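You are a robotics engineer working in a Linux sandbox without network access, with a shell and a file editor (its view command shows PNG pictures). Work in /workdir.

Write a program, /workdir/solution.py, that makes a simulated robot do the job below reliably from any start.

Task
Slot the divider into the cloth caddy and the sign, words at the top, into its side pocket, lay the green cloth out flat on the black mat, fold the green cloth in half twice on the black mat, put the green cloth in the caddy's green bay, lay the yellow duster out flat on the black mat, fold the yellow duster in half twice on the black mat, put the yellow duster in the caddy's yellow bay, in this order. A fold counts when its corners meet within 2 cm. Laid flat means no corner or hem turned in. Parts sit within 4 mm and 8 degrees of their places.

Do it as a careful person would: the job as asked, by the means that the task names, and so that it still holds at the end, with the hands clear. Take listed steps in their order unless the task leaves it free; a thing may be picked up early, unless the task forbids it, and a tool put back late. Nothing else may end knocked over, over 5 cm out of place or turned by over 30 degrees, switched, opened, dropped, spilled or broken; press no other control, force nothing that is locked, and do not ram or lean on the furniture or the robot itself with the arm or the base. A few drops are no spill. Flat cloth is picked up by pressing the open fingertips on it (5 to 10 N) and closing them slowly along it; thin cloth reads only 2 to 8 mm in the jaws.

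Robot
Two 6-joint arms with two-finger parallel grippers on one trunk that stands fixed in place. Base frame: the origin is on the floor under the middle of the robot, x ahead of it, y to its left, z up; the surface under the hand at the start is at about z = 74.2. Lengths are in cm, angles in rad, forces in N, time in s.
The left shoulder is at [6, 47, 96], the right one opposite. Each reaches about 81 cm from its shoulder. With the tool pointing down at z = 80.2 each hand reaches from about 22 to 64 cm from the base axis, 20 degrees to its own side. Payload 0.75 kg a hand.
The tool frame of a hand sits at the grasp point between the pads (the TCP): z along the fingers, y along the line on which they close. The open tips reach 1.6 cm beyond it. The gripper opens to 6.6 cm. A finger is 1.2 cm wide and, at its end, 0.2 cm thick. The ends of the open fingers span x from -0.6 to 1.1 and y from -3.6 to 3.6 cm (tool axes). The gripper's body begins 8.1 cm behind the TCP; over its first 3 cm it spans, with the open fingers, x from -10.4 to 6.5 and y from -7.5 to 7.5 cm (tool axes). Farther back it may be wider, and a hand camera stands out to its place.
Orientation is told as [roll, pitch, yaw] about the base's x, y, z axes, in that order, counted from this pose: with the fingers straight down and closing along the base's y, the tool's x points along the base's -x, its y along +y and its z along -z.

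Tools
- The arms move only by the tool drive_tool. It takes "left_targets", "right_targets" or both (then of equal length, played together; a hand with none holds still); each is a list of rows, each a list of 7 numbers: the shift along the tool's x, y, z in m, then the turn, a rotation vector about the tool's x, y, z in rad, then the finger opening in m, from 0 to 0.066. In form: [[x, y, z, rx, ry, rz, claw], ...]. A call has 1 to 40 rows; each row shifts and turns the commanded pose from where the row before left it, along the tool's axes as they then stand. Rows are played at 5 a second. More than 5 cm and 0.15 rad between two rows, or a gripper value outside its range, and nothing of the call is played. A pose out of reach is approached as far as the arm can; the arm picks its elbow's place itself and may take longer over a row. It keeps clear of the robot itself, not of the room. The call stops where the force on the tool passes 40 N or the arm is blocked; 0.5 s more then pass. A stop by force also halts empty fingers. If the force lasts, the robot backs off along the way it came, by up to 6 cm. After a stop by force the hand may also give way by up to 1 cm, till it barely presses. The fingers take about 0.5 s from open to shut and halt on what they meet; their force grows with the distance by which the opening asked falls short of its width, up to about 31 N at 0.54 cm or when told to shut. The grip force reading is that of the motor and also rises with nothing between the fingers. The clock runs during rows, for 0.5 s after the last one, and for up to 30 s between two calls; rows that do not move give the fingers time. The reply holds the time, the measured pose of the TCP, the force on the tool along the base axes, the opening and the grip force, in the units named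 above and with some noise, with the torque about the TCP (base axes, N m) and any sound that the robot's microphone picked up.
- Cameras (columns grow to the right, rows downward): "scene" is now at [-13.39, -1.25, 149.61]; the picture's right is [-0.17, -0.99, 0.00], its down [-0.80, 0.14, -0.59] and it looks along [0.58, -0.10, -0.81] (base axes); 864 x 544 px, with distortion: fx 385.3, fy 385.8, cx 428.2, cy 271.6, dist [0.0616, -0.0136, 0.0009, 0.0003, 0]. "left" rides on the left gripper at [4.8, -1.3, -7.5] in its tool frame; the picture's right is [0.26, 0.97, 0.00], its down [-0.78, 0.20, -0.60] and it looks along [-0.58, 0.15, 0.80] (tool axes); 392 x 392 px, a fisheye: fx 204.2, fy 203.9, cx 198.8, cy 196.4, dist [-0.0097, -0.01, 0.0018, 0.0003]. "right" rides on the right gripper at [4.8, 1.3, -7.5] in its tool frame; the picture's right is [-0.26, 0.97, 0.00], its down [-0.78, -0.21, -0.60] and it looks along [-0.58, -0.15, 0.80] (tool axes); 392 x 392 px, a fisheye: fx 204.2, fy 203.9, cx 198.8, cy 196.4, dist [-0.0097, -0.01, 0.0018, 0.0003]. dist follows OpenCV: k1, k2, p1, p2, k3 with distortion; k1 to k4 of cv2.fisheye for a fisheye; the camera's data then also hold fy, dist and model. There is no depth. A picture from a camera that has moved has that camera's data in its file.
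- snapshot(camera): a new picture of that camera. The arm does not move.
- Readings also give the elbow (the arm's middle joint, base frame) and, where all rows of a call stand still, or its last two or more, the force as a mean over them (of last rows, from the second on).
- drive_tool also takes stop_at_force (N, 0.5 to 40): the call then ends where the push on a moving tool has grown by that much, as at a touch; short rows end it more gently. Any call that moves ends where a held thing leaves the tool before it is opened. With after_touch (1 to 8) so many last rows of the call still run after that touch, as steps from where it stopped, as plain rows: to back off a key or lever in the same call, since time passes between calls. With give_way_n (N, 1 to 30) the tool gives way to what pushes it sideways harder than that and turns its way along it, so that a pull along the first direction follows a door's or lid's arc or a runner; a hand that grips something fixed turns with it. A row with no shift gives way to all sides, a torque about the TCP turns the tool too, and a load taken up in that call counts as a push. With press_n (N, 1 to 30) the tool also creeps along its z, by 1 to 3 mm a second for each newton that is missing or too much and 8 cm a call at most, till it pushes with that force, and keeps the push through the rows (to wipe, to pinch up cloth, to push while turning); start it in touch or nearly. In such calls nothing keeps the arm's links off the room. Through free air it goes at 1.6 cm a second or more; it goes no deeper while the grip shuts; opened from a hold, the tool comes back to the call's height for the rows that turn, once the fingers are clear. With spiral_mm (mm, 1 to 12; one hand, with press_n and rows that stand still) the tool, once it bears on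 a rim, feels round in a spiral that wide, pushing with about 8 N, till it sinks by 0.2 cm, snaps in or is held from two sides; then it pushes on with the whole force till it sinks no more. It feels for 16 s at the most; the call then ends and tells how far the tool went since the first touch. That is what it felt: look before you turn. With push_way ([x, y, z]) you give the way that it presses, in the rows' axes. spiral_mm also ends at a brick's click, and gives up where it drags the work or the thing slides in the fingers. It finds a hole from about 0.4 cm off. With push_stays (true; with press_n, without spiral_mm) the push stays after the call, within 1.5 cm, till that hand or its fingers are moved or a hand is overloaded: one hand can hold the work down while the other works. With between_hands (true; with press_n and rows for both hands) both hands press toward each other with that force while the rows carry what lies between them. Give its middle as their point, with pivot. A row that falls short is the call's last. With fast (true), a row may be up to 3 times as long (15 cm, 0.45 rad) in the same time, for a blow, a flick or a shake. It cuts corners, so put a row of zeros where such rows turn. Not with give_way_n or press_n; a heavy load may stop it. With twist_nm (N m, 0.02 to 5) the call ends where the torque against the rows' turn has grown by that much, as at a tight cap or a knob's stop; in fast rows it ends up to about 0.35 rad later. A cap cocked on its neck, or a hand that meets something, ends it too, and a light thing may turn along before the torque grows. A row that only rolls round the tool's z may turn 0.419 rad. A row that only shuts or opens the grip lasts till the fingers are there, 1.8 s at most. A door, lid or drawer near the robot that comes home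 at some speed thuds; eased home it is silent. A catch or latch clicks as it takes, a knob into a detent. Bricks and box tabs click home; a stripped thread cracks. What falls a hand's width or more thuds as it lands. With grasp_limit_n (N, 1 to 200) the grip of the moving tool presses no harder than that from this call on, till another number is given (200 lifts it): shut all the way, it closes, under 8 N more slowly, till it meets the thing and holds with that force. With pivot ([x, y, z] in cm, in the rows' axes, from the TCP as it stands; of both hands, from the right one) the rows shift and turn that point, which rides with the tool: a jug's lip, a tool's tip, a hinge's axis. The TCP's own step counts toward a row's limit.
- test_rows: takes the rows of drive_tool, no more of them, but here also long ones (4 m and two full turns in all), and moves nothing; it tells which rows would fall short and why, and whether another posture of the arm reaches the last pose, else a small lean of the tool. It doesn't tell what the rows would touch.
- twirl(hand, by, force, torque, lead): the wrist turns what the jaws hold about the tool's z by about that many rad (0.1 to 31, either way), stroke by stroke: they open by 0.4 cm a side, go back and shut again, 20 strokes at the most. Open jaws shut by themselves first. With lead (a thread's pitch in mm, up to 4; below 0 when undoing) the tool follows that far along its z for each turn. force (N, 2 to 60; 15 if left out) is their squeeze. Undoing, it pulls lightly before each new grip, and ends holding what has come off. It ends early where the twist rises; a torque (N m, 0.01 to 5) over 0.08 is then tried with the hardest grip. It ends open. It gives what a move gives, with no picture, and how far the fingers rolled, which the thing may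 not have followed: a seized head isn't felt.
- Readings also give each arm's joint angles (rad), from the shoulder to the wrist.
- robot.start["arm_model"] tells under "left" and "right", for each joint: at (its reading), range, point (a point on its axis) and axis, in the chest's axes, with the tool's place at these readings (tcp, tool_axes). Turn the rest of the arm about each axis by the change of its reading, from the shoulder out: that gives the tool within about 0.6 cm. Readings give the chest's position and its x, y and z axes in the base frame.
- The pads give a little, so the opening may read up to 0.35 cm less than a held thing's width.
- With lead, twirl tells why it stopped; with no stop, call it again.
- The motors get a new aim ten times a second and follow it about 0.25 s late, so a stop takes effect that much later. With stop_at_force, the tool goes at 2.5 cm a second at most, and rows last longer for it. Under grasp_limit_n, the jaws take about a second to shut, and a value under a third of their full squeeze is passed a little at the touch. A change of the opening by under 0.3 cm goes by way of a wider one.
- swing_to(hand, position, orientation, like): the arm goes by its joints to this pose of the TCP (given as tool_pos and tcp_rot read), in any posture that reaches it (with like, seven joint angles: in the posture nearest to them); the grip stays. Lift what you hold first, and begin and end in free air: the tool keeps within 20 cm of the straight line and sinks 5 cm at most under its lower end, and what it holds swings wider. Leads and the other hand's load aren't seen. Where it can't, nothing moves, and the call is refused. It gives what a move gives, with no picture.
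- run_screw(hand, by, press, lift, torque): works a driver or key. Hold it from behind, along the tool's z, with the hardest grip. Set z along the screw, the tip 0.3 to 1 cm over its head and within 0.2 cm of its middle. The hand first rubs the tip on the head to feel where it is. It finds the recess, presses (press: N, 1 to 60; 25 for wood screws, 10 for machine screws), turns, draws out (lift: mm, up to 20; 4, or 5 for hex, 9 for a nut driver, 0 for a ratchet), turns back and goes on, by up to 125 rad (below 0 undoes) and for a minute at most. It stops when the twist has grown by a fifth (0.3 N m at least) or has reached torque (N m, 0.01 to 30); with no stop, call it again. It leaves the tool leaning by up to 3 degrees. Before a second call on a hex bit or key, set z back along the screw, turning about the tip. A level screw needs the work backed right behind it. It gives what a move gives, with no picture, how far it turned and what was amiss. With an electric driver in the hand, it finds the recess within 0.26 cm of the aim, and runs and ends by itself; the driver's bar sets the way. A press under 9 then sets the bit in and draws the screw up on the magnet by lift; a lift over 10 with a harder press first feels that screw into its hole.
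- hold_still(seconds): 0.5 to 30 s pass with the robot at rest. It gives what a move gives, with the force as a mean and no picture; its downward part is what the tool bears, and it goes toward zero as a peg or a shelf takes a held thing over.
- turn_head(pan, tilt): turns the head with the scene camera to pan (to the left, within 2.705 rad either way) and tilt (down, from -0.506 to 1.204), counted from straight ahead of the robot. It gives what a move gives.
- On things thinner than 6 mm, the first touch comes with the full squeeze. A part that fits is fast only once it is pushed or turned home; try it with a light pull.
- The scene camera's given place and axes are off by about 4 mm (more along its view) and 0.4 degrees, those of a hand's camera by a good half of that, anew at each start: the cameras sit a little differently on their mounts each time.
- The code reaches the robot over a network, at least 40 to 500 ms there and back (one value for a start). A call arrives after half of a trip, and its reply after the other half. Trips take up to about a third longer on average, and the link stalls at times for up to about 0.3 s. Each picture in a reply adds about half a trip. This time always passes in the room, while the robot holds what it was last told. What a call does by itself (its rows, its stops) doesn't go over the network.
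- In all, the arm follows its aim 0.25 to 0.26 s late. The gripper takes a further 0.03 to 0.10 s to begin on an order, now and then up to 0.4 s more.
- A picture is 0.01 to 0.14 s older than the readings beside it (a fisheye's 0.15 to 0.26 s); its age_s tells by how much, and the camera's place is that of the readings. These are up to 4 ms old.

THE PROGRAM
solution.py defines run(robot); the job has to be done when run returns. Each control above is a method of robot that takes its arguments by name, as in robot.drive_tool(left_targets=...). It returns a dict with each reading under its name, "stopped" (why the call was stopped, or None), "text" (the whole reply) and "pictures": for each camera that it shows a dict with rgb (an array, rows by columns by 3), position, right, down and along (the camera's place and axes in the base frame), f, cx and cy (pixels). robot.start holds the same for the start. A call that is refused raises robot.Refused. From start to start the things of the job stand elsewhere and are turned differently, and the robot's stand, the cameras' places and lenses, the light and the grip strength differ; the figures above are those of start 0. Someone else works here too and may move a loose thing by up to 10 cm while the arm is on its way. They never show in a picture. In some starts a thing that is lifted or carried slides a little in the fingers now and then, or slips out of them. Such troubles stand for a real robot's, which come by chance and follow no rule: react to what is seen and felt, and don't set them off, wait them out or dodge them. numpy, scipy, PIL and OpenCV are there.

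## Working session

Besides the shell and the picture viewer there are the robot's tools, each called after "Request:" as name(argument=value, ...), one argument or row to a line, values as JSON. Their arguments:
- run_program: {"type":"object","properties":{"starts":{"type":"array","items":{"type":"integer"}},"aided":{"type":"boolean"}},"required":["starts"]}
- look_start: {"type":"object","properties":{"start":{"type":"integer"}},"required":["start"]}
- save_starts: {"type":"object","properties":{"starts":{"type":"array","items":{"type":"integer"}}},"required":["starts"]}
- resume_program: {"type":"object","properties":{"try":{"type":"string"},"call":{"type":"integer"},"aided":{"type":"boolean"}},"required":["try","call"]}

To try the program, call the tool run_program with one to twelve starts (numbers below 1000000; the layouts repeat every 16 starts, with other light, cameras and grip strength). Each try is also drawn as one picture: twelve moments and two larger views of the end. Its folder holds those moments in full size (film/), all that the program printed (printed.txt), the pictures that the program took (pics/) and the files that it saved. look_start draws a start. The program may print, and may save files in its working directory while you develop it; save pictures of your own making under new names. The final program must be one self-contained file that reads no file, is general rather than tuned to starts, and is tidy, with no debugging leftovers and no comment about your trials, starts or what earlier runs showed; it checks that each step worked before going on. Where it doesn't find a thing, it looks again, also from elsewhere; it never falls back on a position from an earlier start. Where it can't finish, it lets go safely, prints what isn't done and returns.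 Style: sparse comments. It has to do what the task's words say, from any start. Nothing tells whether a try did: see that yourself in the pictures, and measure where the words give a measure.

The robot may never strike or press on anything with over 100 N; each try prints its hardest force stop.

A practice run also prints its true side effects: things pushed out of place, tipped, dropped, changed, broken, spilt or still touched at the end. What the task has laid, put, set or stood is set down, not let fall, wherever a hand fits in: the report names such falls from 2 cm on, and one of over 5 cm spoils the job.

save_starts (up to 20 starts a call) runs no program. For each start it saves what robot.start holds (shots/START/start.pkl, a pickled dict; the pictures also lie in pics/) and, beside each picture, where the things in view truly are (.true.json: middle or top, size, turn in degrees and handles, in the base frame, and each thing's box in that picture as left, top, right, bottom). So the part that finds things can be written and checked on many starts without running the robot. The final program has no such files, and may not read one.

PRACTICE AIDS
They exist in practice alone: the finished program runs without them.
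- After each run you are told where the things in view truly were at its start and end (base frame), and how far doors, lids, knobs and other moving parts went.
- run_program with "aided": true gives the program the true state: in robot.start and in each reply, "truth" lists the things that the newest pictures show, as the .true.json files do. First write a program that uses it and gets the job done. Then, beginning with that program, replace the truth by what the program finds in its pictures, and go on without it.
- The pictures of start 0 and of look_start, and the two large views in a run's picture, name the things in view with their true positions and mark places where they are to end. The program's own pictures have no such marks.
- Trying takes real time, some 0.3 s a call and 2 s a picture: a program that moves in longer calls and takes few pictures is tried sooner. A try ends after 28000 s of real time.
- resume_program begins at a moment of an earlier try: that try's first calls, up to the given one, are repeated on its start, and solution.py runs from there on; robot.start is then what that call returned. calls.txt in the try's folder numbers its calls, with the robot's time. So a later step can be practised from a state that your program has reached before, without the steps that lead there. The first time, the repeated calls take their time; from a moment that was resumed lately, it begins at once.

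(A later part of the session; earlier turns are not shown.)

```bash
cd /workdir; wc -l src/*.py; cat src/h_spread.py
```

```text
   108 src/a_geom.py
   130 src/b_edges.py
   321 src/c_arm.py
   248 src/d_world.py
   424 src/e_plates.py
    93 src/f_outline.py
   343 src/g_hands.py
   259 src/h_spread.py
   252 src/i_fold.py
    61 src/z_run.py
  2239 total


BLUNT, TURNED_IN = 1.3, 2.0


class Spreader:
    """Opens a cloth out: what trails when it is drawn over the mat is always one of its corners or hems."""

    def __init__(self, hands, colour, side, thickness):
        self.hands, self.world, self.rig = hands, hands.world, hands.rig
        self.colour, self.side, self.thickness = colour, side, thickness
        mat = self.world.mat.pos
        self.near = mat[0] - MAT_SIZE[0] / 2 + 2.0
        self.middle = mat[1] + np.clip(-mat[1], -1.5, 1.5)
        self.rng = np.random.default_rng(0)
        self.doubtful, self.share, self.stale, self.snags = [], 0.0, 0, 0
        self.smoothed = self.crosswise = False

    def square(self, outline):
        """The corners of the spread cloth, anticlockwise from the near right one, and by how much each falls short."""
        box = cv2.boxPoints(cv2.minAreaRect(outline.points.astype(np.float32)))
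        box = np.array(sorted(box, key=lambda p: angle_of(p - outline.centre)), float)
        sides = np.linalg.norm(box - np.roll(box, 1, 0), axis=1)
        short = -outline.inside(box)
        spread = outline.area > 0.92 * self.side ** 2 and np.abs(sides - self.side).max() < 1.8 and short.max() < 3
        return (box, short) if spread and self.world.on_mat(outline) else (None, None)

    @staticmethod
    def bulge(outline, a, b):
        return np.abs((outline.between(a, b) - a.xy) @ left_of(unit(b.xy - a.xy))).max()

    def hems(self, outline):
        """Pairs of corners that seem to be the ends of one hem, the likeliest first."""
        found = []
        for a, b in product(outline.corners, repeat=2):
            length = norm(a.xy - b.xy) / self.side
            if 0.72 < length < 1.07 and len(outline.between(a, b)) * outline.plan.step < 1.25 * length * self.side:
                nearness = left_of(unit(b.xy - a.xy))[0]
                score = a.quality + b.quality + 0.2 * abs(nearness) - 3 * max(0.97 - length, 0) - 0.15 * self.bulge(outline, a, b)
                score -= 0.5 * sum(norm(c.xy - xy) < 6 for c in (a, b) for xy in self.doubtful)
                if score > 0.3 and (nearness > -0.5 or not self.hands.held):
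                    found.append((score + self.rng.uniform(0, 0.1), a, b))
        return sorted(found, key=lambda f: -f[0])

    def hem_pinches(self, outline):
        hands, rig = self.hands, self.rig
        held, hands.held, pair = hands.held, {}, None
        for _, a, b in self.hems(outline)[:3]:
            left, right = (a, b) if a.xy[1] > b.xy[1] else (b, a)
            pair = pair or hands.together(hands.edge_pinches(rig.left, outline, left, left is a),
                                          hands.edge_pinches(rig.right, outline, right, right is a))
        hands.held = held
        return pair

    def tip_pinch(self, arm, outline, depth, partner=None):
        """A pinch at the corner that lies farthest by the measure depth."""
        farthest = max((depth(c.xy) for c in outline.corners), default=0)
        found = []
        for corner in outline.corners:
            # seen from the head, raised folds look like corners on the far side
            hidden = max(-corner.inward @ unit(corner.xy), 0) * (outline.area < 0.4 * self.side ** 2 and partner is None)
            cost = 0.4 * (farthest - depth(corner.xy)) - corner.sharpness + hidden + self.rng.uniform(0, 0.2)
            # held exactly on its diagonal, a cloth hides one free corner under the other
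            opposite = partner is not None and norm(corner.xy - partner) > self.side + 6.5
            for ahead in (True, False) if cost < 2 else ():
                options = {"offsets": (5.0, 6.0, 4.0)} if opposite else {}
                for pinch in self.hands.edge_pinches(arm, outline, corner, ahead, **options)[:1]:
                    towards = 0 if partner is None else pinch.along @ unit(partner - pinch.point)
                    found.append((cost + 0.6 * pinch.cost - 0.5 * towards, pinch))
        return min(found, key=lambda f: f[0])[1] if found else None

    def take_one_layer(self, pinches, outline):
        """Where an edge pinch has caught several layers, a light one farther in takes only the top one."""
        hands, again = self.hands, []
        hands.take(pinches, outline, self.colour)
        for p in pinches:
            pose = p.pose.shifted(-2.2 * p.outer * unit(at(p.pose.axes[:, 1], 0.0)) + at(p.along, 0.0) * 1.5)
            if p.arm.width > 0.18 + 1.3 * self.thickness and p.arm.reaches(pose) and hands.room(p.arm, pose) > 0.8:
                again.append(Pinch(p.arm, pose, p.point, 0.0, p.along))
                again[-1].outer, again[-1].offset, again[-1].bite = p.outer, p.offset + 1.5, 5.7
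        if again:
            hands.let_go(*(p.arm for p in again))
            hands.take(again, outline, self.colour, 8.0 + 2 * (self.share > 0.8))

    def any_pinch(self, outline, arms):
        """A pinch somewhere on the cloth, for when no corner can be had."""
        hands, plan = self.hands, outline.plan
        spots = plan.xy[outline.field > min(2.5, 0.6 * outline.field.max())]
        for spot in spots[self.rng.permutation(len(spots))[:25]]:
            for arm, yaw in product(arms, (0.0, np.pi / 2)):
                pinches = hands.ridge_pinches(arm, at(spot, SURFACE + 0.9), heading(self.world.caddy.yaw + yaw), 0.0, 5.5)
                if pinches and spot[0] > self.world.edge + 3:
                    return pinches[0]
        raise Mishap("it is out of reach")

    def draw_out(self, arm):
        """One hand lets the cloth hang free and draws it out along the table."""
        hands, here, x = self.hands, arm.goal, self.near + 7.5
        top = self.side * 1.41
        if arm is self.rig.left:
            first, way = max(self.world.mat.pos[1] - 12, -12), ((0, top), (14, top - 14), (28, 12), (38, 4), (44, 2))
        else:
            first, way = self.world.mat.pos[1] + 10, ((-6, top), (0, top - 10), (-8, 14), (-16, 4), (-19, 2))
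        tips = [np.array([x, first + y, SURFACE + z]) for y, z in way]
        tips = [at(here.tip + share * (tips[0] - here.tip), max(SURFACE + z, here.tip[2]))
                for share, z in ((0.1, 16), (0.5, top - 5))] + tips
        path = [arm.reaching(tips[0], here.facing)]
        path += [arm.reaching(tip, -arm.side * max(abs(arm.bearing(tip)), 0.9), 0.15) for tip in tips[1:]]
        hands.carry({arm: path[:3]}, 20, rest=4)
        hands.carry({arm: path[3:]}, 20)
        self.crosswise = False

    def trail(self, arm):
        self.draw_out(arm)
        if arm is self.rig.right:
            self.hands.let_go(arm)

    def unhook(self, arm):
        """Frees a cloth that has caught on a fingertip: the other hand holds it down while that one rises."""
        hands, other, spot = self.hands, self.rig.other(arm), np.array([self.near + 7.5, self.world.mat.pos[1], SURFACE])
        self.snags += 1
        if self.snags > 6:
            raise Trouble("the cloth does not come off the finger")
        down = arm.reaching(spot + [0, 12 * arm.side, 0], -arm.side, 0.1, grip=PINCH_OPENING)
        hands.held[arm] = snag = Pinch(arm, down, down.tip[:2], 0.0)
        try:
            if other not in hands.held:
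                self.draw_out(arm)
                outline, hold = hands.find(hands.watch(), self.colour), arm.goal.tip[:2]
                pinch = self.tip_pinch(other, outline, lambda xy: norm(xy - hold), hold) or self.any_pinch(outline, [other])
                hands.take([pinch], outline, self.colour)
            hands.carry({other: other.reaching(spot + [0, -8 * arm.side, 3], other.goal.facing, 0.1), arm: down.raised(16)}, 15, rest=2)
            if self.rig.move({arm: arm.reaching(spot + [0, 15 * arm.side, 40], -arm.side)}, 2.5, stop_at_force=22):
                hands.carry({arm: [down.raised(4), down]}, (15, 5))
                hands.nip([snag], 11)
                raise Mishap("it holds fast to the finger")
        finally:
            hands.held.pop(arm, None)
        hands.stand_by()
        self.trail(other)

    def spread(self):
        """Both hands let the cloth hang free, pull it taut and draw it onto the mat."""
        hands, arms = self.hands, self.rig.arms
        span = norm(arms[0].goal.tip - arms[1].goal.tip) - 0.3
        hang = np.array([self.near + 6, self.middle, SURFACE + self.side + 3])
        facings = hands.hang(hang, span)
        while span < 1.41 * self.side - 2:
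            span += 2.0
            hands.both([hands.pair(hang, span, facings)], 8, rest=1)
            if span - hands.span() > 0.8:
                break
        span = hands.span() - 0.6
        is_hem = abs(span + sum(p.offset for p in hands.held.values()) - self.side) < 3
        length = np.interp(span, [self.side - 2, 1.41 * self.side - 5], [self.side - 1.5, 0.75 * self.side])
        # a pinched hem stays turned in unless it leads the way
        leading = np.array([hands.held[arm].outer * arm.goal.axes[0, 1] for arm in arms])
        towards = is_hem and (leading < 0).all()
        if towards:
            end = self.near + 1.5
            way = [(end + x, SURFACE + z, cant) for x, z, cant in (
                (length + 4, length + 2, -1), (length - 1, length - 2, -1), (0.6 * length, 0.58 * length, -1),
                (0.3 * length, 0.22 * length, -0.6), (3, 2.5, 0), (0, 1.2, 0))]
        else:
            end = self.near + length + 0.8
            way = [(x, z, cant * (x < end - 5)) for x, z, cant in hands.over_edge(length, end, 1.2)]
        middle = self.middle - is_hem * (hands.held[arms[0]].offset - hands.held[arms[1]].offset) / 2
        while middle < self.middle + 8 and hands.room(arms[1], hands.pair(at([end, middle], SURFACE), span, facings)[1].opened(4.5)) < 1.0:
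            middle += 0.5
        pairs = [hands.pair(np.array([x, middle, z]), span, facings, cant=0.3 * cant) for x, z, cant in way]
        hands.both(pairs[:1], 15, rest=3)
        hands.both(pairs[1:], [20] * (len(pairs) - 2) + [10])
        self.doubtful = [arm.goal.tip[:2] for arm, lead in zip(arms, leading) if (lead < 0) != towards]
        self.crosswise = not is_hem
        if is_hem:
            hands.let_go(*arms)

    def strokes(self, arm, corner, centre):
        """Ways of stroking out over a corner, the best first."""
        for skew in (0.0, 0.3, -0.3, 0.55, -0.55):
            outward = heading(angle_of(corner - centre) + skew)
            start = corner + 1.9 * unit(centre - corner) - 3.0 * outward
            found = []
            for p in self.hands.ridge_pinches(arm, at(start, SURFACE), left_of(outward), 0.0, 0.6, cant=-0.08):
                end, p.along = p.pose.shifted(at(2.8 * outward, 0.0), 6.2), outward
                if self.hands.room(arm, end) > 0.5 and arm.reaches(end):
                    found.append(p)
            if found:
                break
        return found

    def smooth(self, outline, corners, short):
        self.smoothed = True
        for pair in ((3, 0), (2, 1)):
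            options = [self.strokes(arm, corners[k], corners.mean(0)) for arm, k in zip(self.rig.arms, pair) if short[k] > BLUNT]
            pinches = len(options) > 1 and self.hands.together(*options) or [found[0] for found in options if found][:1]
            if pinches:
                self.hands.stroke(pinches, outline, self.colour)

    def open_further(self, outline):
        hands, rig, held = self.hands, self.rig, list(self.hands.held)
        self.share = share = outline.area / self.side ** 2
        self.smoothed = False
        self.stale = 0 if share > 0.8 else self.stale
        pinches = self.hem_pinches(outline) if share > 0.48 and len(held) != 1 and self.stale < 2 else None
        if pinches:
            self.stale += 1
            hands.let_go(*held)
            self.take_one_layer(pinches, outline)
            return self.spread()
        if held:
            keeper = min(held[::-1], key=lambda arm: hands.held[arm].offset > 3.5 or not hands.held[arm].outer)
            hold = keeper.goal.tip[:2]
            hands.let_go(*(arm for arm in held if arm is not keeper))
            pinch = self.tip_pinch(rig.other(keeper), outline, (lambda xy: -xy[0]) if self.crosswise else lambda xy: norm(xy - hold), hold)
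            if pinch is None or norm(pinch.point - hold) < 14 or len(hands.missed) > 1:
                return hands.let_go(keeper)
            if self.crosswise:
                self.take_one_layer([pinch], outline)
            else:
                hands.take([pinch], outline, self.colour)
            return self.spread()
        self.stale = 0
        pinch = len(hands.missed) < 3 and self.tip_pinch(rig.left, outline, lambda xy: 0.0)
        if pinch and share > 0.4:
            self.take_one_layer([pinch], outline)
        else:
            pinch = pinch or self.any_pinch(outline, rig.arms)
            hands.take([pinch], outline, self.colour)
        return self.trail(pinch.arm)

    def carry_on(self):
        """After a mishap: a corner that is still held is kept for the next step."""
        hands = self.hands
        try:
            hands.lift_free()
            if len(hands.held) == 1:
                arm, = hands.held
                if arm.goal.tip[2] > SURFACE + 5:
                    hands.stand_by()
                    self.trail(arm)
                    return
                if self.share < 0.6:
                    return
        except Mishap:
            pass
        hands.recover()

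    def work_on(self, outline):
        """Takes the next step towards a flat cloth; gives its corners once it is."""
        corners, short = (None, None) if self.hands.held else self.square(outline)
        if corners is not None and short.max() > BLUNT and not self.smoothed:
            self.smooth(outline, corners, short)
        elif corners is not None and short.max() < TURNED_IN:
            self.smoothed = False
            return corners
        else:
            self.open_further(outline)
        return None
```

```bash
cd /workdir; cat src/i_fold.py src/z_run.py
```

```text
MOST_LOOKS, STRICT_LOOKS = 110, 30
VERTEX_BITE = 3.6


class Folder:
    """Folds by pinching along the middle: the halves hang together and are drawn down onto the mat."""

    def __init__(self, name, spreader, fitter):
        self.name, self.spreader, self.fitter = name, spreader, fitter
        self.hands, self.world, self.rig = spreader.hands, spreader.world, spreader.rig
        self.colour, self.side, self.thickness = spreader.colour, spreader.side, spreader.thickness
        self.folds, self.retries, self.lenience = 0, 0, 0.0

    @staticmethod
    def box(outline, side):
        """The outline's four corners, anticlockwise, beginning with the two that lie towards side."""
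        points = cv2.boxPoints(cv2.minAreaRect(outline.points.astype(np.float32)))
        points = sorted(points, key=lambda p: wrap(angle_of(p - outline.centre) - angle_of(side) - np.pi / 2))
        corners = [outline.corner_near(p, 2.0) for p in points]
        return np.array([p if c is None else c.xy for p, c in zip(points, corners)])

    def release(self, arms, under=-UP, opening=2.4):
        """Opens the hands without moving the finger under the spine, and draws them back along the fingers."""
        paths = {}
        for arm in arms:
            here = arm.goal
            way = here.axes[:, 1] * -np.sign(here.axes[:, 1] @ under)
            opened = here.shifted(at(way, abs(way[2])) * opening / 2, opening)
            paths[arm] = [opened, opened.shifted(-3 * here.axes[:, 2]), opened.shifted(-4 * here.axes[:, 2] + 3 * UP, opening + 1.5)]
        self.hands.held.clear()
        self.hands.insist(paths, 8, grip_speed=4)

    def middle_pinches(self, corners, inset=2.2):
        near_right, far_right, far_left, near_left = corners
        # the half that ends on top comes out longer, and the other one is to show under it
        share = 0.5 - (0.3 + 0.7 * self.thickness) / self.side
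        left, right = near_left + share * (far_left - near_left), near_right + share * (far_right - near_right)
        along = unit(left - right)
        return self.hands.together(*(self.hands.ridge_pinches(arm, at(end - arm.side * inset * along, SURFACE), -arm.side * along, 16)
                                     for arm, end in zip(self.rig.arms, (left, right))))

    def fold_once(self, outline, pinches):
        hands, spreader, length = self.hands, self.spreader, self.side / 2 - 1.5
        span = norm(pinches[0].pose.tip - pinches[1].pose.tip) - 0.3
        hands.take(pinches, outline, self.colour, exact=True)
        facings = hands.hang(np.array([spreader.near + 6, spreader.middle, SURFACE + length + 3]), span)
        middle = max(self.world.mat.pos[1] - 3.9, -4.0)
        way = hands.over_edge(length, spreader.near + length - 0.4 - 0.17 * middle, 1.3)
        pairs = [hands.pair(np.array([x, middle, z]), span, facings, cant=0.45 * cant) for x, z, cant in way]
        hands.both(pairs[:1], 12, rest=3)
        hands.both(pairs[1:], 10, rest=1)
        self.release(self.rig.arms)

    def cross_pinches(self, outline):
        """Two ridges across the halved cloth, so close together that the left hand leans over the right one's camera."""
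        hands, corners = self.hands, self.box(outline, heading(0.0))
        hem, along = corners[2:].mean(0), unit(left_of(corners[3] - corners[2]))
        along *= np.sign(along[0])
        depth = np.median(outline.between_rims(hem, along), 0)
        # the half that ends on top comes out longer, most of all at the hem
        for inset, short in ((0, 0), (-0.4, 0), (0, -0.4), (-0.4, -0.4), (0.4, -0.5), (-0.8, 0.4), (-0.8, -0.5), (-0.9, 1.0), (0.9, -0.7)):
            near, far = (at(hem + x * along - aside * self.thickness * left_of(along), SURFACE + self.thickness)
                         for x, aside in ((depth[0] + 1.0 + 3.3 * self.thickness + inset, 2.8), (depth[1] - 2.0 - short, 2.1)))
            pair = hands.together(hands.ridge_pinches(self.rig.left, near, along, 16, 6.4, (0.45, 0.55, 0.63), [0]),
                                  hands.ridge_pinches(self.rig.right, far, along, 16, 6.4, (0.15, 0.07, 0.0, -0.08, -0.16, -0.24), [0]), 2.5)
            if pair:
                return pair
        raise Mishap("it is out of reach")

    def fold_again(self, outline):
        hands, arms, length = self.hands, self.rig.arms, self.side / 2 - 1.5
        near, far = pinches = self.cross_pinches(outline)
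        hands.hover({near.arm: near.pose.shifted(at(-2.9 * near.along, HOVER)), far.arm: far.pose.raised(HOVER)})
        hands.reach_for(pinches, outline, self.colour, True)
        stopped = hands.nip(pinches, 22)
        hands.held.update({p.arm: p for p in pinches})
        hands.check(stopped)
        start = level((near.pose.tip + far.pose.tip) / 2, near.pose.tip[2], angle_of(near.along))
        # any pull between the hands would draw the inner layer out of the fingers
        slack = max(norm(near.pose.tip - far.pose.tip) - hands.span(), 0) + 0.6
        holds = {p.arm: (start.inverse() @ p.pose).shifted([p.arm.side * slack / 2, 0, 0]) for p in pinches}

        def carried(frames):
            return {arm: [(frame @ hold).opened(0.0) for frame in frames] for arm, hold in holds.items()}

        end = self.spreader.near + length + 0.5
        for cant, y in product((0.55, 0.45, 0.35, 0.25, 0.12), np.maximum((-4, -6, -2, 0), self.world.mat.pos[1] - 5.5)):
            frames = [Pose([x, y, z], turn([0, share * (cant if x > 35 else 0.45), 0]) @ turn(-UP * np.pi / 2))
                      for x, z, share in hands.over_edge(length, end, 1.3 + 2 * self.thickness)]
            if all(arm.reaches(*path[-2:], slack=0.3) and hands.room(arm, path[-1]) > 1 for arm, path in carried(frames).items()):
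                break
        lifted = start.shifted([-2, -1, length + 3 - self.thickness])
        turning = [level(lifted.pos + share ** 2 * (frames[0].pos - lifted.pos), lifted.pos[2], start.yaw - share * (np.pi / 2 + start.yaw))
                   for share in (0.2, 0.4, 0.6, 0.8)]
        hands.carry(carried([start.raised(2.5), lifted]), 10, rest=1)
        self.rig.settle(*arms, within=0.4, angle=0.04, rounds=1)
        hands.carry(carried([*turning, frames[0]]), 12, rest=3)
        hands.carry(carried(frames[1:]), 10, rest=1)
        self.release(arms)

    def take_vertex(self, outline, arm):
        """Where the two folds meet, one fingertip holds the cloth down while the other gathers all its layers."""
        hands, corners = self.hands, cv2.boxPoints(cv2.minAreaRect(outline.points.astype(np.float32)))
        vertex = max(corners, key=lambda p: p @ heading(-np.pi / 4))
        inward = unit(corners.mean(0) - vertex)
        rim, opening, cant = outline.rim(vertex, inward), VERTEX_BITE + 1.1, 0.9 * self.thickness
        if rim is None:
            raise Mishap("the folds do not meet")
        tip = at(rim + inward * (VERTEX_BITE - opening / 2 * np.cos(cant)), SURFACE + opening / 2 * np.sin(cant))
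        _, pose = next(hands.fitting(arm, tip, angle_of(-left_of(inward)), opening, cant), (0, None))
        if pose is None:
            raise Mishap("it is out of reach")
        pinch = Pinch(arm, pose, rim, 12)
        hands.reach_for([pinch], outline, self.colour, False)
        hands.grasped([pinch], hands.nip([pinch], 5, {arm: at(-inward * np.cos(cant), np.sin(cant)) / 2}))
        return inward

    def way_into_bay(self, outline, arm):
        """Poses along the bay's diagonal, as far to the right as the cloth and the hand have room."""
        length, end = self.side / np.sqrt(2) - VERTEX_BITE, VERTEX_BITE - 10.3
        way = ((18, 10, 0.2), (11, 9, 0.4), (end + 0.55 * length, 6.3, 0.4), (end + 0.2 * length, 5, 0.24),
               (end, 1.3 + 2 * self.thickness, 0.08))
        for aside in np.linspace(max(BAY_SIZE - 1.2 - self.sides(outline)[1], 0), 0, 5):
            diagonal = self.world.bay(self.colour) @ level((0, -aside), 0.0, np.pi / 4)
            path = [arm.reaching(diagonal @ [0, y, z], diagonal.yaw, 0.15, cant, 0.0) for y, z, cant in way]
            if self.hands.room(arm, path[-1]) > 0.8:
                break
        return path, diagonal.axes[:, 1]

    def stow(self, outline):
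        """Draws the cloth over a corner of its bay's rim and down into the bay."""
        hands, arm = self.hands, self.rig.right
        inward = self.take_vertex(outline, arm)
        path, trailing = self.way_into_bay(outline, arm)
        lifted = arm.reaching(at(arm.goal.tip[:2] + 3 * inward, SURFACE + 10), arm.goal.facing, 0.1, 0.0, 0.0)
        hands.carry({arm: [lifted, path[0]]}, 10, rest=3)
        hands.carry({arm: path[1:]}, 8, rest=1)
        self.release([arm], under=-trailing)

    @staticmethod
    def sides(outline):
        return sorted(cv2.minAreaRect(outline.points.astype(np.float32))[1])

    def folded(self, outline):
        """Whether the outline is roughly that of the cloth with its folds."""
        (short, long), half = self.sides(outline), self.side / 2
        if self.folds == 1:
            return half - 1 < short < half + 2.2 and abs(long - self.side) < 1.5 and outline.area > 0.88 * short * long
        return half - 1 < short and long < half + 3 and outline.area > 0.85 * short * long

    def excess(self, outline):
        """By how much the outline exceeds that of the folded cloth with its corners together."""
        (short, long), thickness = self.sides(outline), self.thickness
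        if self.folds == 1:
            gaps = 1 - thickness / 3 - outline.area / (short * long)
            return max(short - (self.side / 2 + 7 * thickness - 0.35), 15 * gaps, abs(long - self.side) - 1.0)
        return short + long - (self.side + 9.3 * thickness - 0.45)

    def neat(self, outline):
        excess, allowed = self.excess(outline), self.lenience * self.folds / 2
        if excess > 0:
            verdict = "it is made again" if excess > allowed else "its corners may be more than 2 cm apart"
            print(f"{self.name}: fold {self.folds} is {excess:.1f} cm too wide; {verdict}")
        return excess <= allowed

    def from_above(self, xy, z):
        """The cloth around xy as the right hand sees it, or None."""
        hands, arm = self.hands, self.rig.right
        turns = (hand_axes(arm.bearing(xy), lean) for lean in np.arange(-0.15, 0.8, 0.1))
        poses = [Pose(at(xy, z) - axes @ [2.3, 1.3, 20.5], axes, OPEN) for axes in turns]
        hands.hover({arm: next(filter(arm.reaches, poses), poses[-1])})
        view, plan = self.world.close_up(arm, learn=False), Plan(xy - 19, xy + 19, 0.25)
        found = blobs(morph(hands.seen(view, self.colour, plan, z) > 0.45, cv2.MORPH_CLOSE, 1), 700)
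        return Outline(plan, ndi.binary_fill_holes(found[0]), z) if found else None

    def stowed(self, lenience):
        bay = self.world.bay(self.colour)
        outline = self.from_above(bay.pos[:2], bay.pos[2] + 3 * self.thickness)
        if outline is None or self.excess(outline) > lenience + 1.6 or not self.folded(outline):
            return False
        return np.abs(bay.inverse() @ at(outline.points, 0.0))[:, :2].max() < BAY_SIZE / 2 + 0.6 + lenience / 4

    def start_over(self, reason=None):
        self.folds = self.retries = 0
        if reason:
            print(f"{self.name}: {reason}; it is laid out again")

    def judge(self, outline):
        """Goes back to the step that the cloth's outline calls for."""
        if self.folds == 2 and not self.folded(outline):
            self.folds, self.retries = 1, self.retries + 1
        if self.folds and (self.retries > 2 or not self.folded(outline) or not self.world.on_mat(outline)):
            self.start_over("it does not lie folded on the mat")
        elif self.folds == 1 and not self.neat(outline):
            self.start_over()

    def finish(self, outline):
        """Stows the cloth if its folds are neat; tells whether it then lies in its bay."""
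        outline = self.from_above(outline.centre, SURFACE + 3 * self.thickness) or outline
        if not self.neat(outline):
            self.start_over()
            return False
        self.retries += 1
        self.stow(outline)
        if self.stowed(self.lenience):
            return True
        self.start_over("it does not lie folded in its bay")
        return False

    def advance(self):
        """Looks and takes the next step; tells whether that was the last one."""
        hands, spreader = self.hands, self.spreader
        view = hands.watch()
        snagged = hands.snagged(view, self.colour)
        if snagged:
            self.start_over("it has caught on a finger")
            spreader.unhook(snagged)
            return False
        if not hands.held and self.fitter.restore(view):
            return False
        outline = hands.find(view, self.colour, 0.15 + self.folds * self.thickness)
        self.judge(outline)
        if self.folds == 2:
            return self.finish(outline)
        if self.folds == 1:
            self.folds = 2
            self.fold_again(outline)
        elif (corners := spreader.work_on(outline)) is not None:
            if pinches := self.middle_pinches(corners):
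                self.folds = 1
                self.fold_once(outline, pinches)
            else:
                spreader.open_further(outline)
        return False

    def work(self):
        """Lays the cloth out, folds it twice and stows it; each step is checked, and a poor one is made again."""
        self.start_over()
        for looks in range(MOST_LOOKS):
            self.lenience = 0.03 * max(looks - STRICT_LOOKS, 0)
            try:
                if self.advance():
                    return
            except Mishap as mishap:
                print(f"{self.name}: {mishap}")
                if self.folds:
                    self.hands.recover()
                else:
                    self.spreader.carry_on()
        raise Trouble(f"the {self.name} could not be folded and stowed")


CLOTH_SIDE = 28.0
CLOTHS = (("green cloth", GREEN, 0.3), ("yellow duster", YELLOW, 0.15))


class Job:
    """The steps in their order; those that remain are not done yet."""

    def __init__(self, robot):
        self.rig = Rig(robot)
        self.world = World(self.rig)
        self.fitter, self.hands, self.folders = Fitter(self.world), Hands(self.world), []
        self.steps = [(f"fit the {plate.name}", partial(self.fitter.place, plate)) for plate in self.fitter.plates]
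        self.steps += [(f"lay out, fold and stow the {cloth[0]}", partial(self.put_away, *cloth)) for cloth in CLOTHS]
        self.steps += [("check that everything has stayed in its place", self.review)]

    def put_away(self, name, colour, thickness):
        self.folders.append(Folder(name, Spreader(self.hands, colour, CLOTH_SIDE, thickness), self.fitter))
        self.folders[-1].work()

    def review(self):
        """Makes good what a later step has disturbed."""
        for folder in self.folders[:-1]:
            if not folder.stowed(folder.lenience + 2):
                print(f"{folder.name}: it has been disturbed and is put away again")
                folder.work()
        self.rig.park()
        for _ in self.fitter.plates:
            self.fitter.restore(self.world.overview())

    def work(self):
        self.rig.park()
        self.world.survey()
        self.world.calibrate()
        while self.steps:
            name, step = self.steps[0]
            step()
            del self.steps[0]
            print(f"Done: {name}")

    def let_go(self):
        """Sets down whatever the hands hold."""
        if self.hands.held:
            self.hands.recover()
        for arm in self.rig.arms:
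            if arm.aim.grip == 0 and arm.width > 0.5:
                self.rig.move({arm: arm.goal.raised(SURFACE - arm.goal.tip[2])}, 2.5, stop_at_force=6)
                self.rig.grip({arm: OPEN}, 4)


def run(robot):
    job = Job(robot)
    try:
        job.work()
    except Exception as trouble:
        print(f"Stopped: {trouble!r}")
        for name, _ in job.steps:
            print(f"Not done: {name}")
        job.let_go()
    job.rig.park()
```

```bash
cd /workdir; for s in 124 126 128 130 132 134; do echo "=== $s"; grep '^M' runs/096_start$s/log.txt | grep -v plates | cut -c1-200 | head -60; done
```

```text
=== 124
M PRINT t75 Done: fit the divider
M PRINT t115 Done: fit the sign
M g flat0 152 t265 open 0.98 sides [27.5 27.6 26.8 26.8] z [0.3 0.5 0.5 1.3] box [28.06 28.38] 0.984 at [-4.6  1.4]
M   short [0.79 0.5  0.32 0.7 ]
M g f1 167 t296 WORST 1.0 [-0.5  0.   0.9] [-0.4  0.4  0.7] box [15.64 27.96] 0.93 at [-16.8   2.4]
M g f2 192 t352 XY 2.6 3d 2.6 [-1.3 -1.4  1.2] [ 0.9 -0.1  1.3] [-0.4 -1.7  1.4] box [14.74 15.83] 0.945 at [-16.7   7.6]
M g f2h 194 t355 XY 2.6 3d 2.6 [-1.3 -1.4  1.2] [ 0.9 -0.1  1.3] [-0.4 -1.7  1.4] box [14.84 15.51] 0.959 at [-16.7   7.6]
M PRINT t355 green cloth: fold 2 is 0.0 cm too wide; it is made again
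M PRINT t371 green cloth: it slipped
M PRINT t390 green cloth: it slipped
M PRINT t563 green cloth: it is not where it was seen
M g flat0 321 t607 open 1.00 sides [27.6 27.2 27.8 27.9] z [0.6 0.8 0.3 0.3] box [28.11 28.87] 0.975 at [-4.1  0.8]
M   short [0.88 0.56 0.58 0.67]
M g f1 341 t644 WORST 1.1 [-0.4  0.1  0.7] [-0.2  0.2  1.1] box [15.5  28.14] 0.945 at [-17.2   2.7]
M g f2 361 t691 XY 2.1 3d 2.9 [-1.4 -1.5  0.2] [-1.6 -1.2  1. ] [-0.4  0.2  2.3] box [14.52 15.62] 0.957 at [-17.2   6.9]
M g f2h 363 t694 XY 2.1 3d 2.9 [-1.4 -1.5  0.2] [-1.6 -1.2  1. ] [-0.4  0.2  2.3] box [14.96 15.5 ] 0.961 at [-17.2   6.9]
M PRINT t694 green cloth: fold 2 is 0.1 cm too wide; it is made again
M g flat0 447 t863 open 1.00 sides [27.6 27.8 27.1 27.6] z [0.8 0.5 0.3 0.5] box [28.22 28.49] 0.983 at [-5.1  1.2]
M   short [0.71 0.27 0.3  0.85]
M PRINT t886 green cloth: stopped in row 3 (left hand): the force on the tool passed its limit at 40 N (the readings are from after the stop); the commanded pose is now the measured one
M g f1 469 t905 WORST 23.0 [21.5 -8.1  0.1] [-0.4  0.1  0.8] box [20.49 28.06] 0.681 at [-8.7 -2. ]
M PRINT t905 green cloth: it does not lie folded on the mat; it is laid out again
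M PRINT t935 green cloth: it slipped
M PRINT t971 green cloth: stopped in row 6 (left hand): the force on the tool passed its limit at 52 N (the readings are from after the stop); the commanded pose is now the measured one
M PRINT t1039 green cloth: stopped in row 6 (right hand): the force on the tool passed its limit at 40 N (the readings are from after the stop); the commanded pose is now the measured one
M PRINT t1068 green cloth: it slipped
M PRINT t1091 green cloth: stopped in row 5 (right hand): the force on the tool passed its limit at 40 N (the readings are from after the stop); the commanded pose is now the measured one
M PRINT t1125 green cloth: stopped in row 5 (right hand): the force on the tool passed its limit at 40 N (the readings are from after the stop); the commanded pose is now the measured one
M PRINT t1160 green cloth: it slipped
M PRINT t1183 green cloth: stopped in row 10 (left hand): the force on the tool passed its limit at 40 N (the readings are from after the stop); the commanded pose is now the measured one
M PRINT t1227 green cloth: stopped in row 12 (left hand): the force on the tool passed its limit at 40 N (the readings are from after the stop); the commanded pose is now the measured one
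M PRINT t1263 green cloth: stopped in row 8 (left hand): the force on the tool passed its limit at 40 N (the readings are from after the stop); the commanded pose is now the measured one
=== 126
M PRINT t72 Done: fit the divider
M PRINT t108 Done: fit the sign
M g flat0 197 t361 open 1.00 sides [27.2 27.3 27.1 27.1] z [0.4 1.7 0.3 0.3] box [28.5  28.59] 0.968 at [-4.4  0. ]
M   short [1.2  0.85 0.85 0.28]
M g f1 218 t402 WORST 0.9 [-0.6  0.4  0.5] [-0.5  0.7  0.4] box [15.   28.25] 0.97 at [-17.1   2.5]
M g f2 236 t441 XY 2.7 3d 2.8 [-1.2 -1.5  0.8] [-1.1 -0.6  1.3] [0.6 0.5 1.5] box [14.7  15.83] 0.948 at [-17.    7.9]
M g f2h 238 t444 XY 2.7 3d 2.8 [-1.2 -1.5  0.8] [-1.1 -0.6  1.3] [0.6 0.5 1.5] box [15.09 15.41] 0.961 at [-17.    7.9]
M PRINT t444 green cloth: fold 2 is 0.2 cm too wide; it is made again
M PRINT t558 green cloth: it slipped
M PRINT t630 green cloth: it slipped
M PRINT t711 green cloth: it is not where it was seen
M g flat0 389 t757 open 1.00 sides [27.2 27.7 27.7 27.7] z [0.3 0.7 0.6 0.8] box [28.26 28.57] 0.988 at [-4.   1.7]
M   short [0.56 0.42 0.48 0.58]
M STRAYED sign 411
M g f1 413 t802 WORST 1.1 [-0.3 -0.3  1. ] [-0.6  0.2  0.7] box [14.96 28.17] 0.971 at [-17.1   2.8]
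M g f2 440 t857 XY 4.1 3d 4.1 [-2.5 -3.2  0.7] [-1.5 -1.   0.7] [-0.2 -0.2  1.1] box [15.28 16.72] 0.899 at [-16.5   6.2]
M g f2h 442 t860 XY 4.1 3d 4.1 [-2.5 -3.2  0.7] [-1.5 -1.   0.7] [-0.2 -0.2  1.1] box [15.22 16.19] 0.928 at [-16.5   6.2]
M PRINT t860 green cloth: fold 2 is 1.1 cm too wide; it is made again
M PRINT t881 green cloth: it slipped
M g flat0 499 t984 open 1.00 sides [27.2 27.2 27.  27.8] z [0.9 0.3 0.3 0.4] box [28.62 28.73] 0.963 at [-2.7  2.9]
M   short [0.64 1.32 0.35 0.99]
M g flat1 510 t1000 open 1.00 sides [27.2 27.1 27.  27.8] z [0.9 0.3 0.3 0.4] box [28.33 28.97] 0.962 at [-2.7  2.9]
M   short [0.61 1.45 0.45 0.98]
M g f1 532 t1042 WORST 0.7 [-0.3  0.   0.6] [-0.5 -0.1  0.5] box [14.97 28.42] 0.968 at [-17.1   1.8]
M g f2 550 t1086 XY 3.1 3d 3.1 [-1.5 -1.3  0.6] [1.  0.6 0.8] [-0.1 -1.   1.4] box [15.07 16.88] 0.896 at [-16.5   7. ]
M g f2h 552 t1089 XY 3.1 3d 3.1 [-1.5 -1.3  0.6] [1.  0.6 0.8] [-0.1 -1.   1.4] box [15.15 15.63] 0.935 at [-16.5   7. ]
M PRINT t1089 green cloth: fold 2 is 0.4 cm too wide; it is made again
M g flat0 617 t1223 open 1.00 sides [27.6 27.6 27.5 27.6] z [0.3 0.9 0.6 0.4] box [28.37 28.54] 0.99 at [-3.9  1.2]
M   short [0.51 0.51 0.53 0.43]
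=== 128
M PRINT t71 Done: fit the divider
M PRINT t105 Done: fit the sign
M g flat0 130 t217 open 1.00 sides [27.3 27.6 27.3 27.7] z [0.3 0.9 0.5 1.3] box [28.28 28.86] 0.972 at [-3.7  0.7]
M   short [0.77 0.11 0.58 1.17]
M g f1 154 t258 WORST 1.1 [-0.3  0.1  1.1] [-0.1  0.1  0.6] box [15.18 28.4 ] 0.947 at [-17.2   1.7]
M g f2 178 t304 XY 3.8 3d 3.8 [1.1 1.1 0.3] [1.4 1.8 0.8] [-1.  -1.1  0.8] box [15.6  16.39] 0.894 at [-16.1   5.8]
M g f2h 180 t307 XY 3.8 3d 3.8 [1.1 1.1 0.3] [1.4 1.8 0.8] [-1.  -1.1  0.8] box [15.87 15.87] 0.916 at [-16.1   5.8]
M PRINT t307 green cloth: fold 2 is 1.4 cm too wide; it is made again
M PRINT t432 green cloth: it slipped
M g flat0 261 t485 open 1.00 sides [27.7 27.9 27.8 27.1] z [0.7 0.3 0.6 0.3] box [28.21 28.34] 0.985 at [-4.5  1.3]
M   short [0.48 0.23 0.31 0.49]
M g f1 282 t526 WORST 0.9 [-0.5 -0.3  0.7] [-0.4  0.   0.6] box [14.75 28.25] 0.975 at [-17.3   2.4]
M g f2 306 t574 XY 3.8 3d 4.0 [3.  2.4 0.1] [2.1 1.1 0.9] [3.2 1.7 1.7] box [15.15 17.47] 0.903 at [-16.9   5.9]
M PRINT t574 green cloth: it does not lie folded on the mat; it is laid out again
M PRINT t587 green cloth: it slipped
M g flat0 381 t727 open 1.00 sides [27.1 27.6 27.5 26.9] z [0.4 0.8 0.3 1.1] box [28.25 28.49] 0.979 at [-4.2  1. ]
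M   short [0.52 0.28 0.73 1.15]
M g f1 401 t767 WORST 1.3 [-0.1 -0.2  1.3] [-0.3 -0.1  0.9] box [15.11 28.46] 0.941 at [-17.3   1.9]
M g f2 423 t811 XY 2.3 3d 2.5 [1.9 1.3 0. ] [2.  1.1 1. ] [ 1.5 -0.5  1.1] box [14.63 16.67] 0.936 at [-16.8   5.6]
M g f2h 425 t814 XY 2.3 3d 2.5 [1.9 1.3 0. ] [2.  1.1 1. ] [ 1.5 -0.5  1.1] box [14.98 15.71] 0.948 at [-16.8   5.6]
M PRINT t814 green cloth: fold 2 is 0.4 cm too wide; it is made again
M g flat0 606 t1190 open 1.00 sides [27.1 27.5 27.9 27. ] z [0.8 0.5 0.3 0.7] box [28.39 28.43] 0.965 at [-3.9  2.3]
M   short [0.49 0.49 0.7  1.57]
M g flat1 616 t1207 open 1.00 sides [27.4 27.5 27.9 27.2] z [0.8 0.5 0.3 0.5] box [28.34 28.45] 0.968 at [-4.   2.3]
M   short [0.34 0.48 0.69 1.23]
M g f1 639 t1246 WORST 1.2 [-0.4 -0.3  0.7] [-0.2 -0.3  1.1] box [15.64 28.04] 0.915 at [-17.1   1.8]
=== 130
M PRINT t85 Done: fit the divider
M PRINT t162 Done: fit the sign
M g flat0 143 t281 open 0.99 sides [27.5 27.7 26.6 27.2] z [0.3 0.3 0.4 0.3] box [28.1  28.24] 0.985 at [-4.5 -0.9]
M   short [0.84 0.31 0.9  0.81]
M g f1 164 t325 WORST 1.0 [-0.6  0.3  0.7] [-0.2  0.2  0.6] box [15.07 28.06] 0.954 at [-18.1  -3.7]
M g f2 191 t383 XY 2.6 3d 2.9 [-1.5 -1.9  0.4] [-1.8 -1.9  1.3] [-0.5 -0.7  1.5] box [14.71 15.73] 0.952 at [-18.   -0.6]
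M g f2h 193 t387 XY 2.6 3d 2.9 [-1.5 -1.9  0.4] [-1.8 -1.9  1.3] [-0.5 -0.7  1.5] box [14.81 15.51] 0.963 at [-18.   -0.6]
M   way [ 4.74 -5.43  1.9 ] 1.0
M g stow 206 t415 XY 3.4 3d 3.6 [-2.5 -2.1  0.4] [-2.4 -2.4  1.3] [-0.4 -1.2  1.6] box [15.64 15.69] 0.929 at [-7.1  6.5]
M PRINT t415 Done: lay out, fold and stow the green cloth
M PRINT t517 yellow duster: it slipped
M y flat0 279 t604 open 0.94 sides [26.  26.3 26.4 25. ] z [0.1 0.1 0.1 1.6] box [27.75 27.98] 0.967 at [-5.1 -1. ]
M   short [1.11 1.24 1.43 0.7 ]
M y flat1 290 t624 open 0.95 sides [25.9 26.3 26.4 26.1] z [0.1 0.1 0.1 1.3] box [27.73 27.98] 0.97 at [-4.9 -1. ]
M   short [1.1  1.24 0.68 0.69]
M y f1 309 t667 WORST 0.6 [0.4 0.1 0.2] [0.5 0.4 0.1] box [14.17 28.09] 0.978 at [-17.7  -3.8]
M PRINT t722 yellow duster: it slipped
M SNAG right 330
M PRINT t740 yellow duster: it has caught on a finger; it is laid out again
M PRINT t781 yellow duster: it slipped
M SNAG right 350
M PRINT t791 yellow duster: it has caught on a finger; it is laid out again
M y flat0 403 t920 open 0.95 sides [26.7 25.6 26.2 26.7] z [1.6 0.2 1.7 0.1] box [27.69 27.8 ] 0.953 at [-5.2 -1.2]
M   short [1.81 0.23 1.08 0.73]
M y flat1 413 t941 open 0.96 sides [26.7 25.8 26.4 26.7] z [1.6 0.2 1.7 0.1] box [27.71 27.73] 0.955 at [-5.3 -1.2]
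M   short [1.76 0.2  1.03 0.7 ]
M y f1 432 t981 WORST 1.3 [0.3 0.4 0.6] [0.2 1.1 0.6] box [14.02 28.16] 0.976 at [-17.5  -3.7]
M y f2 451 t1027 XY 1.8 3d 1.9 [-0.3 -0.4  0. ] [-0.2 -1.5  0.3] [ 1.4 -0.6  0.9] box [14.42 14.62] 0.963 at [-16.9  -1.8]
M y f2h 453 t1031 XY 1.8 3d 1.9 [-0.3 -0.4  0. ] [-0.2 -1.5  0.3] [ 1.4 -0.6  0.9] box [14.38 14.43] 0.96 at [-16.9  -1.8]
M   way [ 4.74 -5.62  1.6 ] 1.0
M y stow 467 t1059 XY 4.3 3d 5.0 [1.5 0.4 0.7] [2.6 3.4 2.6] [2.4 3.3 2.7] box [14.49 17.27] 0.869 at [-5.4  7.3]
M PRINT t1059 yellow duster: it does not lie folded in its bay; it is laid out again
=== 132
M PRINT t71 Done: fit the divider
M PRINT t107 Done: fit the sign
M STRAYED sign 121
M g flat0 123 t232 open 1.00 sides [27.8 27.7 26.4 27.1] z [0.3 0.8 1.4 0.6] box [28.   28.25] 0.985 at [-5.   2.3]
M   short [0.55 0.35 0.55 1.25]
M STRAYED sign 147
M g f1 149 t279 WORST 1.1 [-0.4 -0.3  1. ] [-0.3  0.3  0.9] box [14.72 28.54] 0.983 at [-17.7   3.1]
M g f2 172 t332 XY 2.3 3d 2.4 [-1.6 -1.6  0.6] [-1.3 -1.6  1.2] [-0.8 -0.8  2. ] box [15.15 15.75] 0.953 at [-16.5   7.2]
M g f2h 174 t335 XY 2.3 3d 2.4 [-1.6 -1.6  0.6] [-1.3 -1.6  1.2] [-0.8 -0.8  2. ] box [15.24 15.47] 0.947 at [-16.5   7.2]
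M PRINT t335 green cloth: fold 2 is 0.4 cm too wide; it is made again
M g flat0 244 t486 open 0.98 sides [27.1 27.8 27.4 26.9] z [0.3 0.4 1.  1. ] box [28.27 28.32] 0.976 at [-3.1  1.8]
M   short [0.79 0.62 0.47 0.48]
M g f1 267 t532 WORST 0.9 [-0.5 -0.4  0.6] [ 0.  -0.2  0.6] box [15.57 28.25] 0.931 at [-18.1   1.9]
M g f2 290 t580 XY 4.1 3d 4.2 [ 0.5 -0.3  0.6] [-2.4 -2.   0.8] [0.9 0.5 1.1] box [15.1 16.9] 0.931 at [-16.3   7.4]
M g f2h 292 t583 XY 4.1 3d 4.2 [ 0.5 -0.3  0.6] [-2.4 -2.   0.8] [0.9 0.5 1.1] box [15.35 16.55] 0.917 at [-16.3   7.4]
M PRINT t583 green cloth: fold 2 is 1.6 cm too wide; it is made again
M PRINT t643 green cloth: it slipped
M g flat0 362 t757 open 0.99 sides [26.3 28.  27.7 27.3] z [0.6 0.3 0.5 0.3] box [28.14 28.16] 0.976 at [-4.   0.8]
M   short [0.61 0.74 0.43 0.61]
M STRAYED sign 381
M g f1 383 t801 WORST 0.7 [-0.3 -0.1  0.6] [-0.5 -0.1  0.4] box [15.29 28.45] 0.946 at [-17.3   3.4]
M g f2 405 t854 XY 4.2 3d 4.2 [-2.3 -2.5  0.1] [ 1.2 -0.2  0.5] [ 0.  -1.7  0.9] box [14.86 17.49] 0.939 at [-16.7   6.2]
M PRINT t854 green cloth: it does not lie folded on the mat; it is laid out again
M PRINT t868 green cloth: it slipped
M STRAYED sign 479
M g flat0 500 t1065 open 1.00 sides [27.  27.  27.8 27.9] z [1.  0.7 0.6 0.3] box [28.35 28.57] 0.981 at [-4.3  1.4]
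M   short [0.8  0.32 0.99 0.7 ]
M g f1 522 t1104 WORST 1.4 [-0.4  0.   1. ] [-1.   0.4  0.9] box [14.95 28.27] 0.97 at [-16.8   3.4]
M g f2 544 t1156 XY 3.9 3d 4.1 [-1.4 -0.8  0.2] [-2.  -3.4  1.1] [-0.8 -1.4  2.1] box [15.72 15.99] 0.923 at [-16.6   6.1]
M g f2h 546 t1159 XY 3.9 3d 4.1 [-1.4 -0.8  0.2] [-2.  -3.4  1.1] [-0.8 -1.4  2.1] box [15.57 15.57] 0.923 at [-16.6   6.1]
M PRINT t1159 green cloth: fold 2 is 0.8 cm too wide; it is made again
=== 134
M PRINT t67 Done: fit the divider
M PRINT t105 Done: fit the sign
M g flat0 141 t240 open 0.98 sides [27.8 27.4 26.6 27. ] z [0.3 1.  0.7 0.8] box [28.06 28.24] 0.981 at [-4.7  1.2]
M   short [1.46 0.76 0.27 0.51]
M g flat1 151 t259 open 0.98 sides [27.8 27.1 26.7 27. ] z [0.3 0.7 0.7 0.8] box [28.05 28.24] 0.979 at [-4.7  1.2]
M   short [1.52 0.77 0.27 0.5 ]
M g f1 168 t289 WORST 1.3 [-0.1  0.4  1. ] [-0.6  0.6  1. ] box [15.24 28.08] 0.937 at [-16.8   2.8]
M g f2 189 t335 XY 2.5 3d 2.9 [-1.3 -1.3  0.7] [-0.6 -1.1  1.2] [0.8 0.  2.2] box [14.75 16.  ] 0.94 at [-16.5   8.6]
M g f2h 191 t338 XY 2.5 3d 2.9 [-1.3 -1.3  0.7] [-0.6 -1.1  1.2] [0.8 0.  2.2] box [14.75 15.49] 0.968 at [-16.5   8.6]
M   way [ 4.74 -5.44  1.9 ] 1.0
M g stow 205 t363 XY 3.3 3d 3.4 [-1.5 -1.5  1.6] [-1.4 -2.5  1.9] [ 1.1 -0.4  2.3] box [15.22 15.79] 0.934 at [-7.6  6.1]
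M PRINT t363 Done: lay out, fold and stow the green cloth
M y flat0 270 t500 open 0.93 sides [26.2 26.2 25.5 26.4] z [0.9 0.1 0.7 2.1] box [27.86 27.86] 0.956 at [-4.7  0.9]
M   short [1.85 0.27 0.98 0.76]
M y flat1 279 t517 open 0.94 sides [26.2 26.6 26.  26.4] z [0.9 0.1 0.7 2.1] box [27.83 27.86] 0.959 at [-4.8  0.8]
M   short [1.31 0.27 0.96 0.74]
M y f1 301 t558 WORST 1.1 [ 0.1 -0.1  1.1] [0.5 0.7 0.2] box [14.17 27.78] 0.986 at [-17.1   2.5]
M y f2 323 t606 XY 2.1 3d 2.2 [-0.6 -0.8  0.2] [-0.9 -0.2  0.5] [1.  0.5 1. ] box [14.09 14.72] 0.981 at [-16.8   6.6]
M y f2h 325 t608 XY 2.1 3d 2.2 [-0.6 -0.8  0.2] [-0.9 -0.2  0.5] [1.  0.5 1. ] box [14.3  14.45] 0.983 at [-16.8   6.6]
M   way [ 4.74 -5.61  1.6 ] 1.0
M y stow 339 t634 XY 1.3 3d 1.3 [-0.7  0.   0.7] [ 0.6 -0.2  0.8] [-0.7  0.   1. ] box [13.86 14.26] 0.989 at [-3.6  8.9]
M PRINT t634 yellow duster: it does not lie folded in its bay; it is laid out again
```

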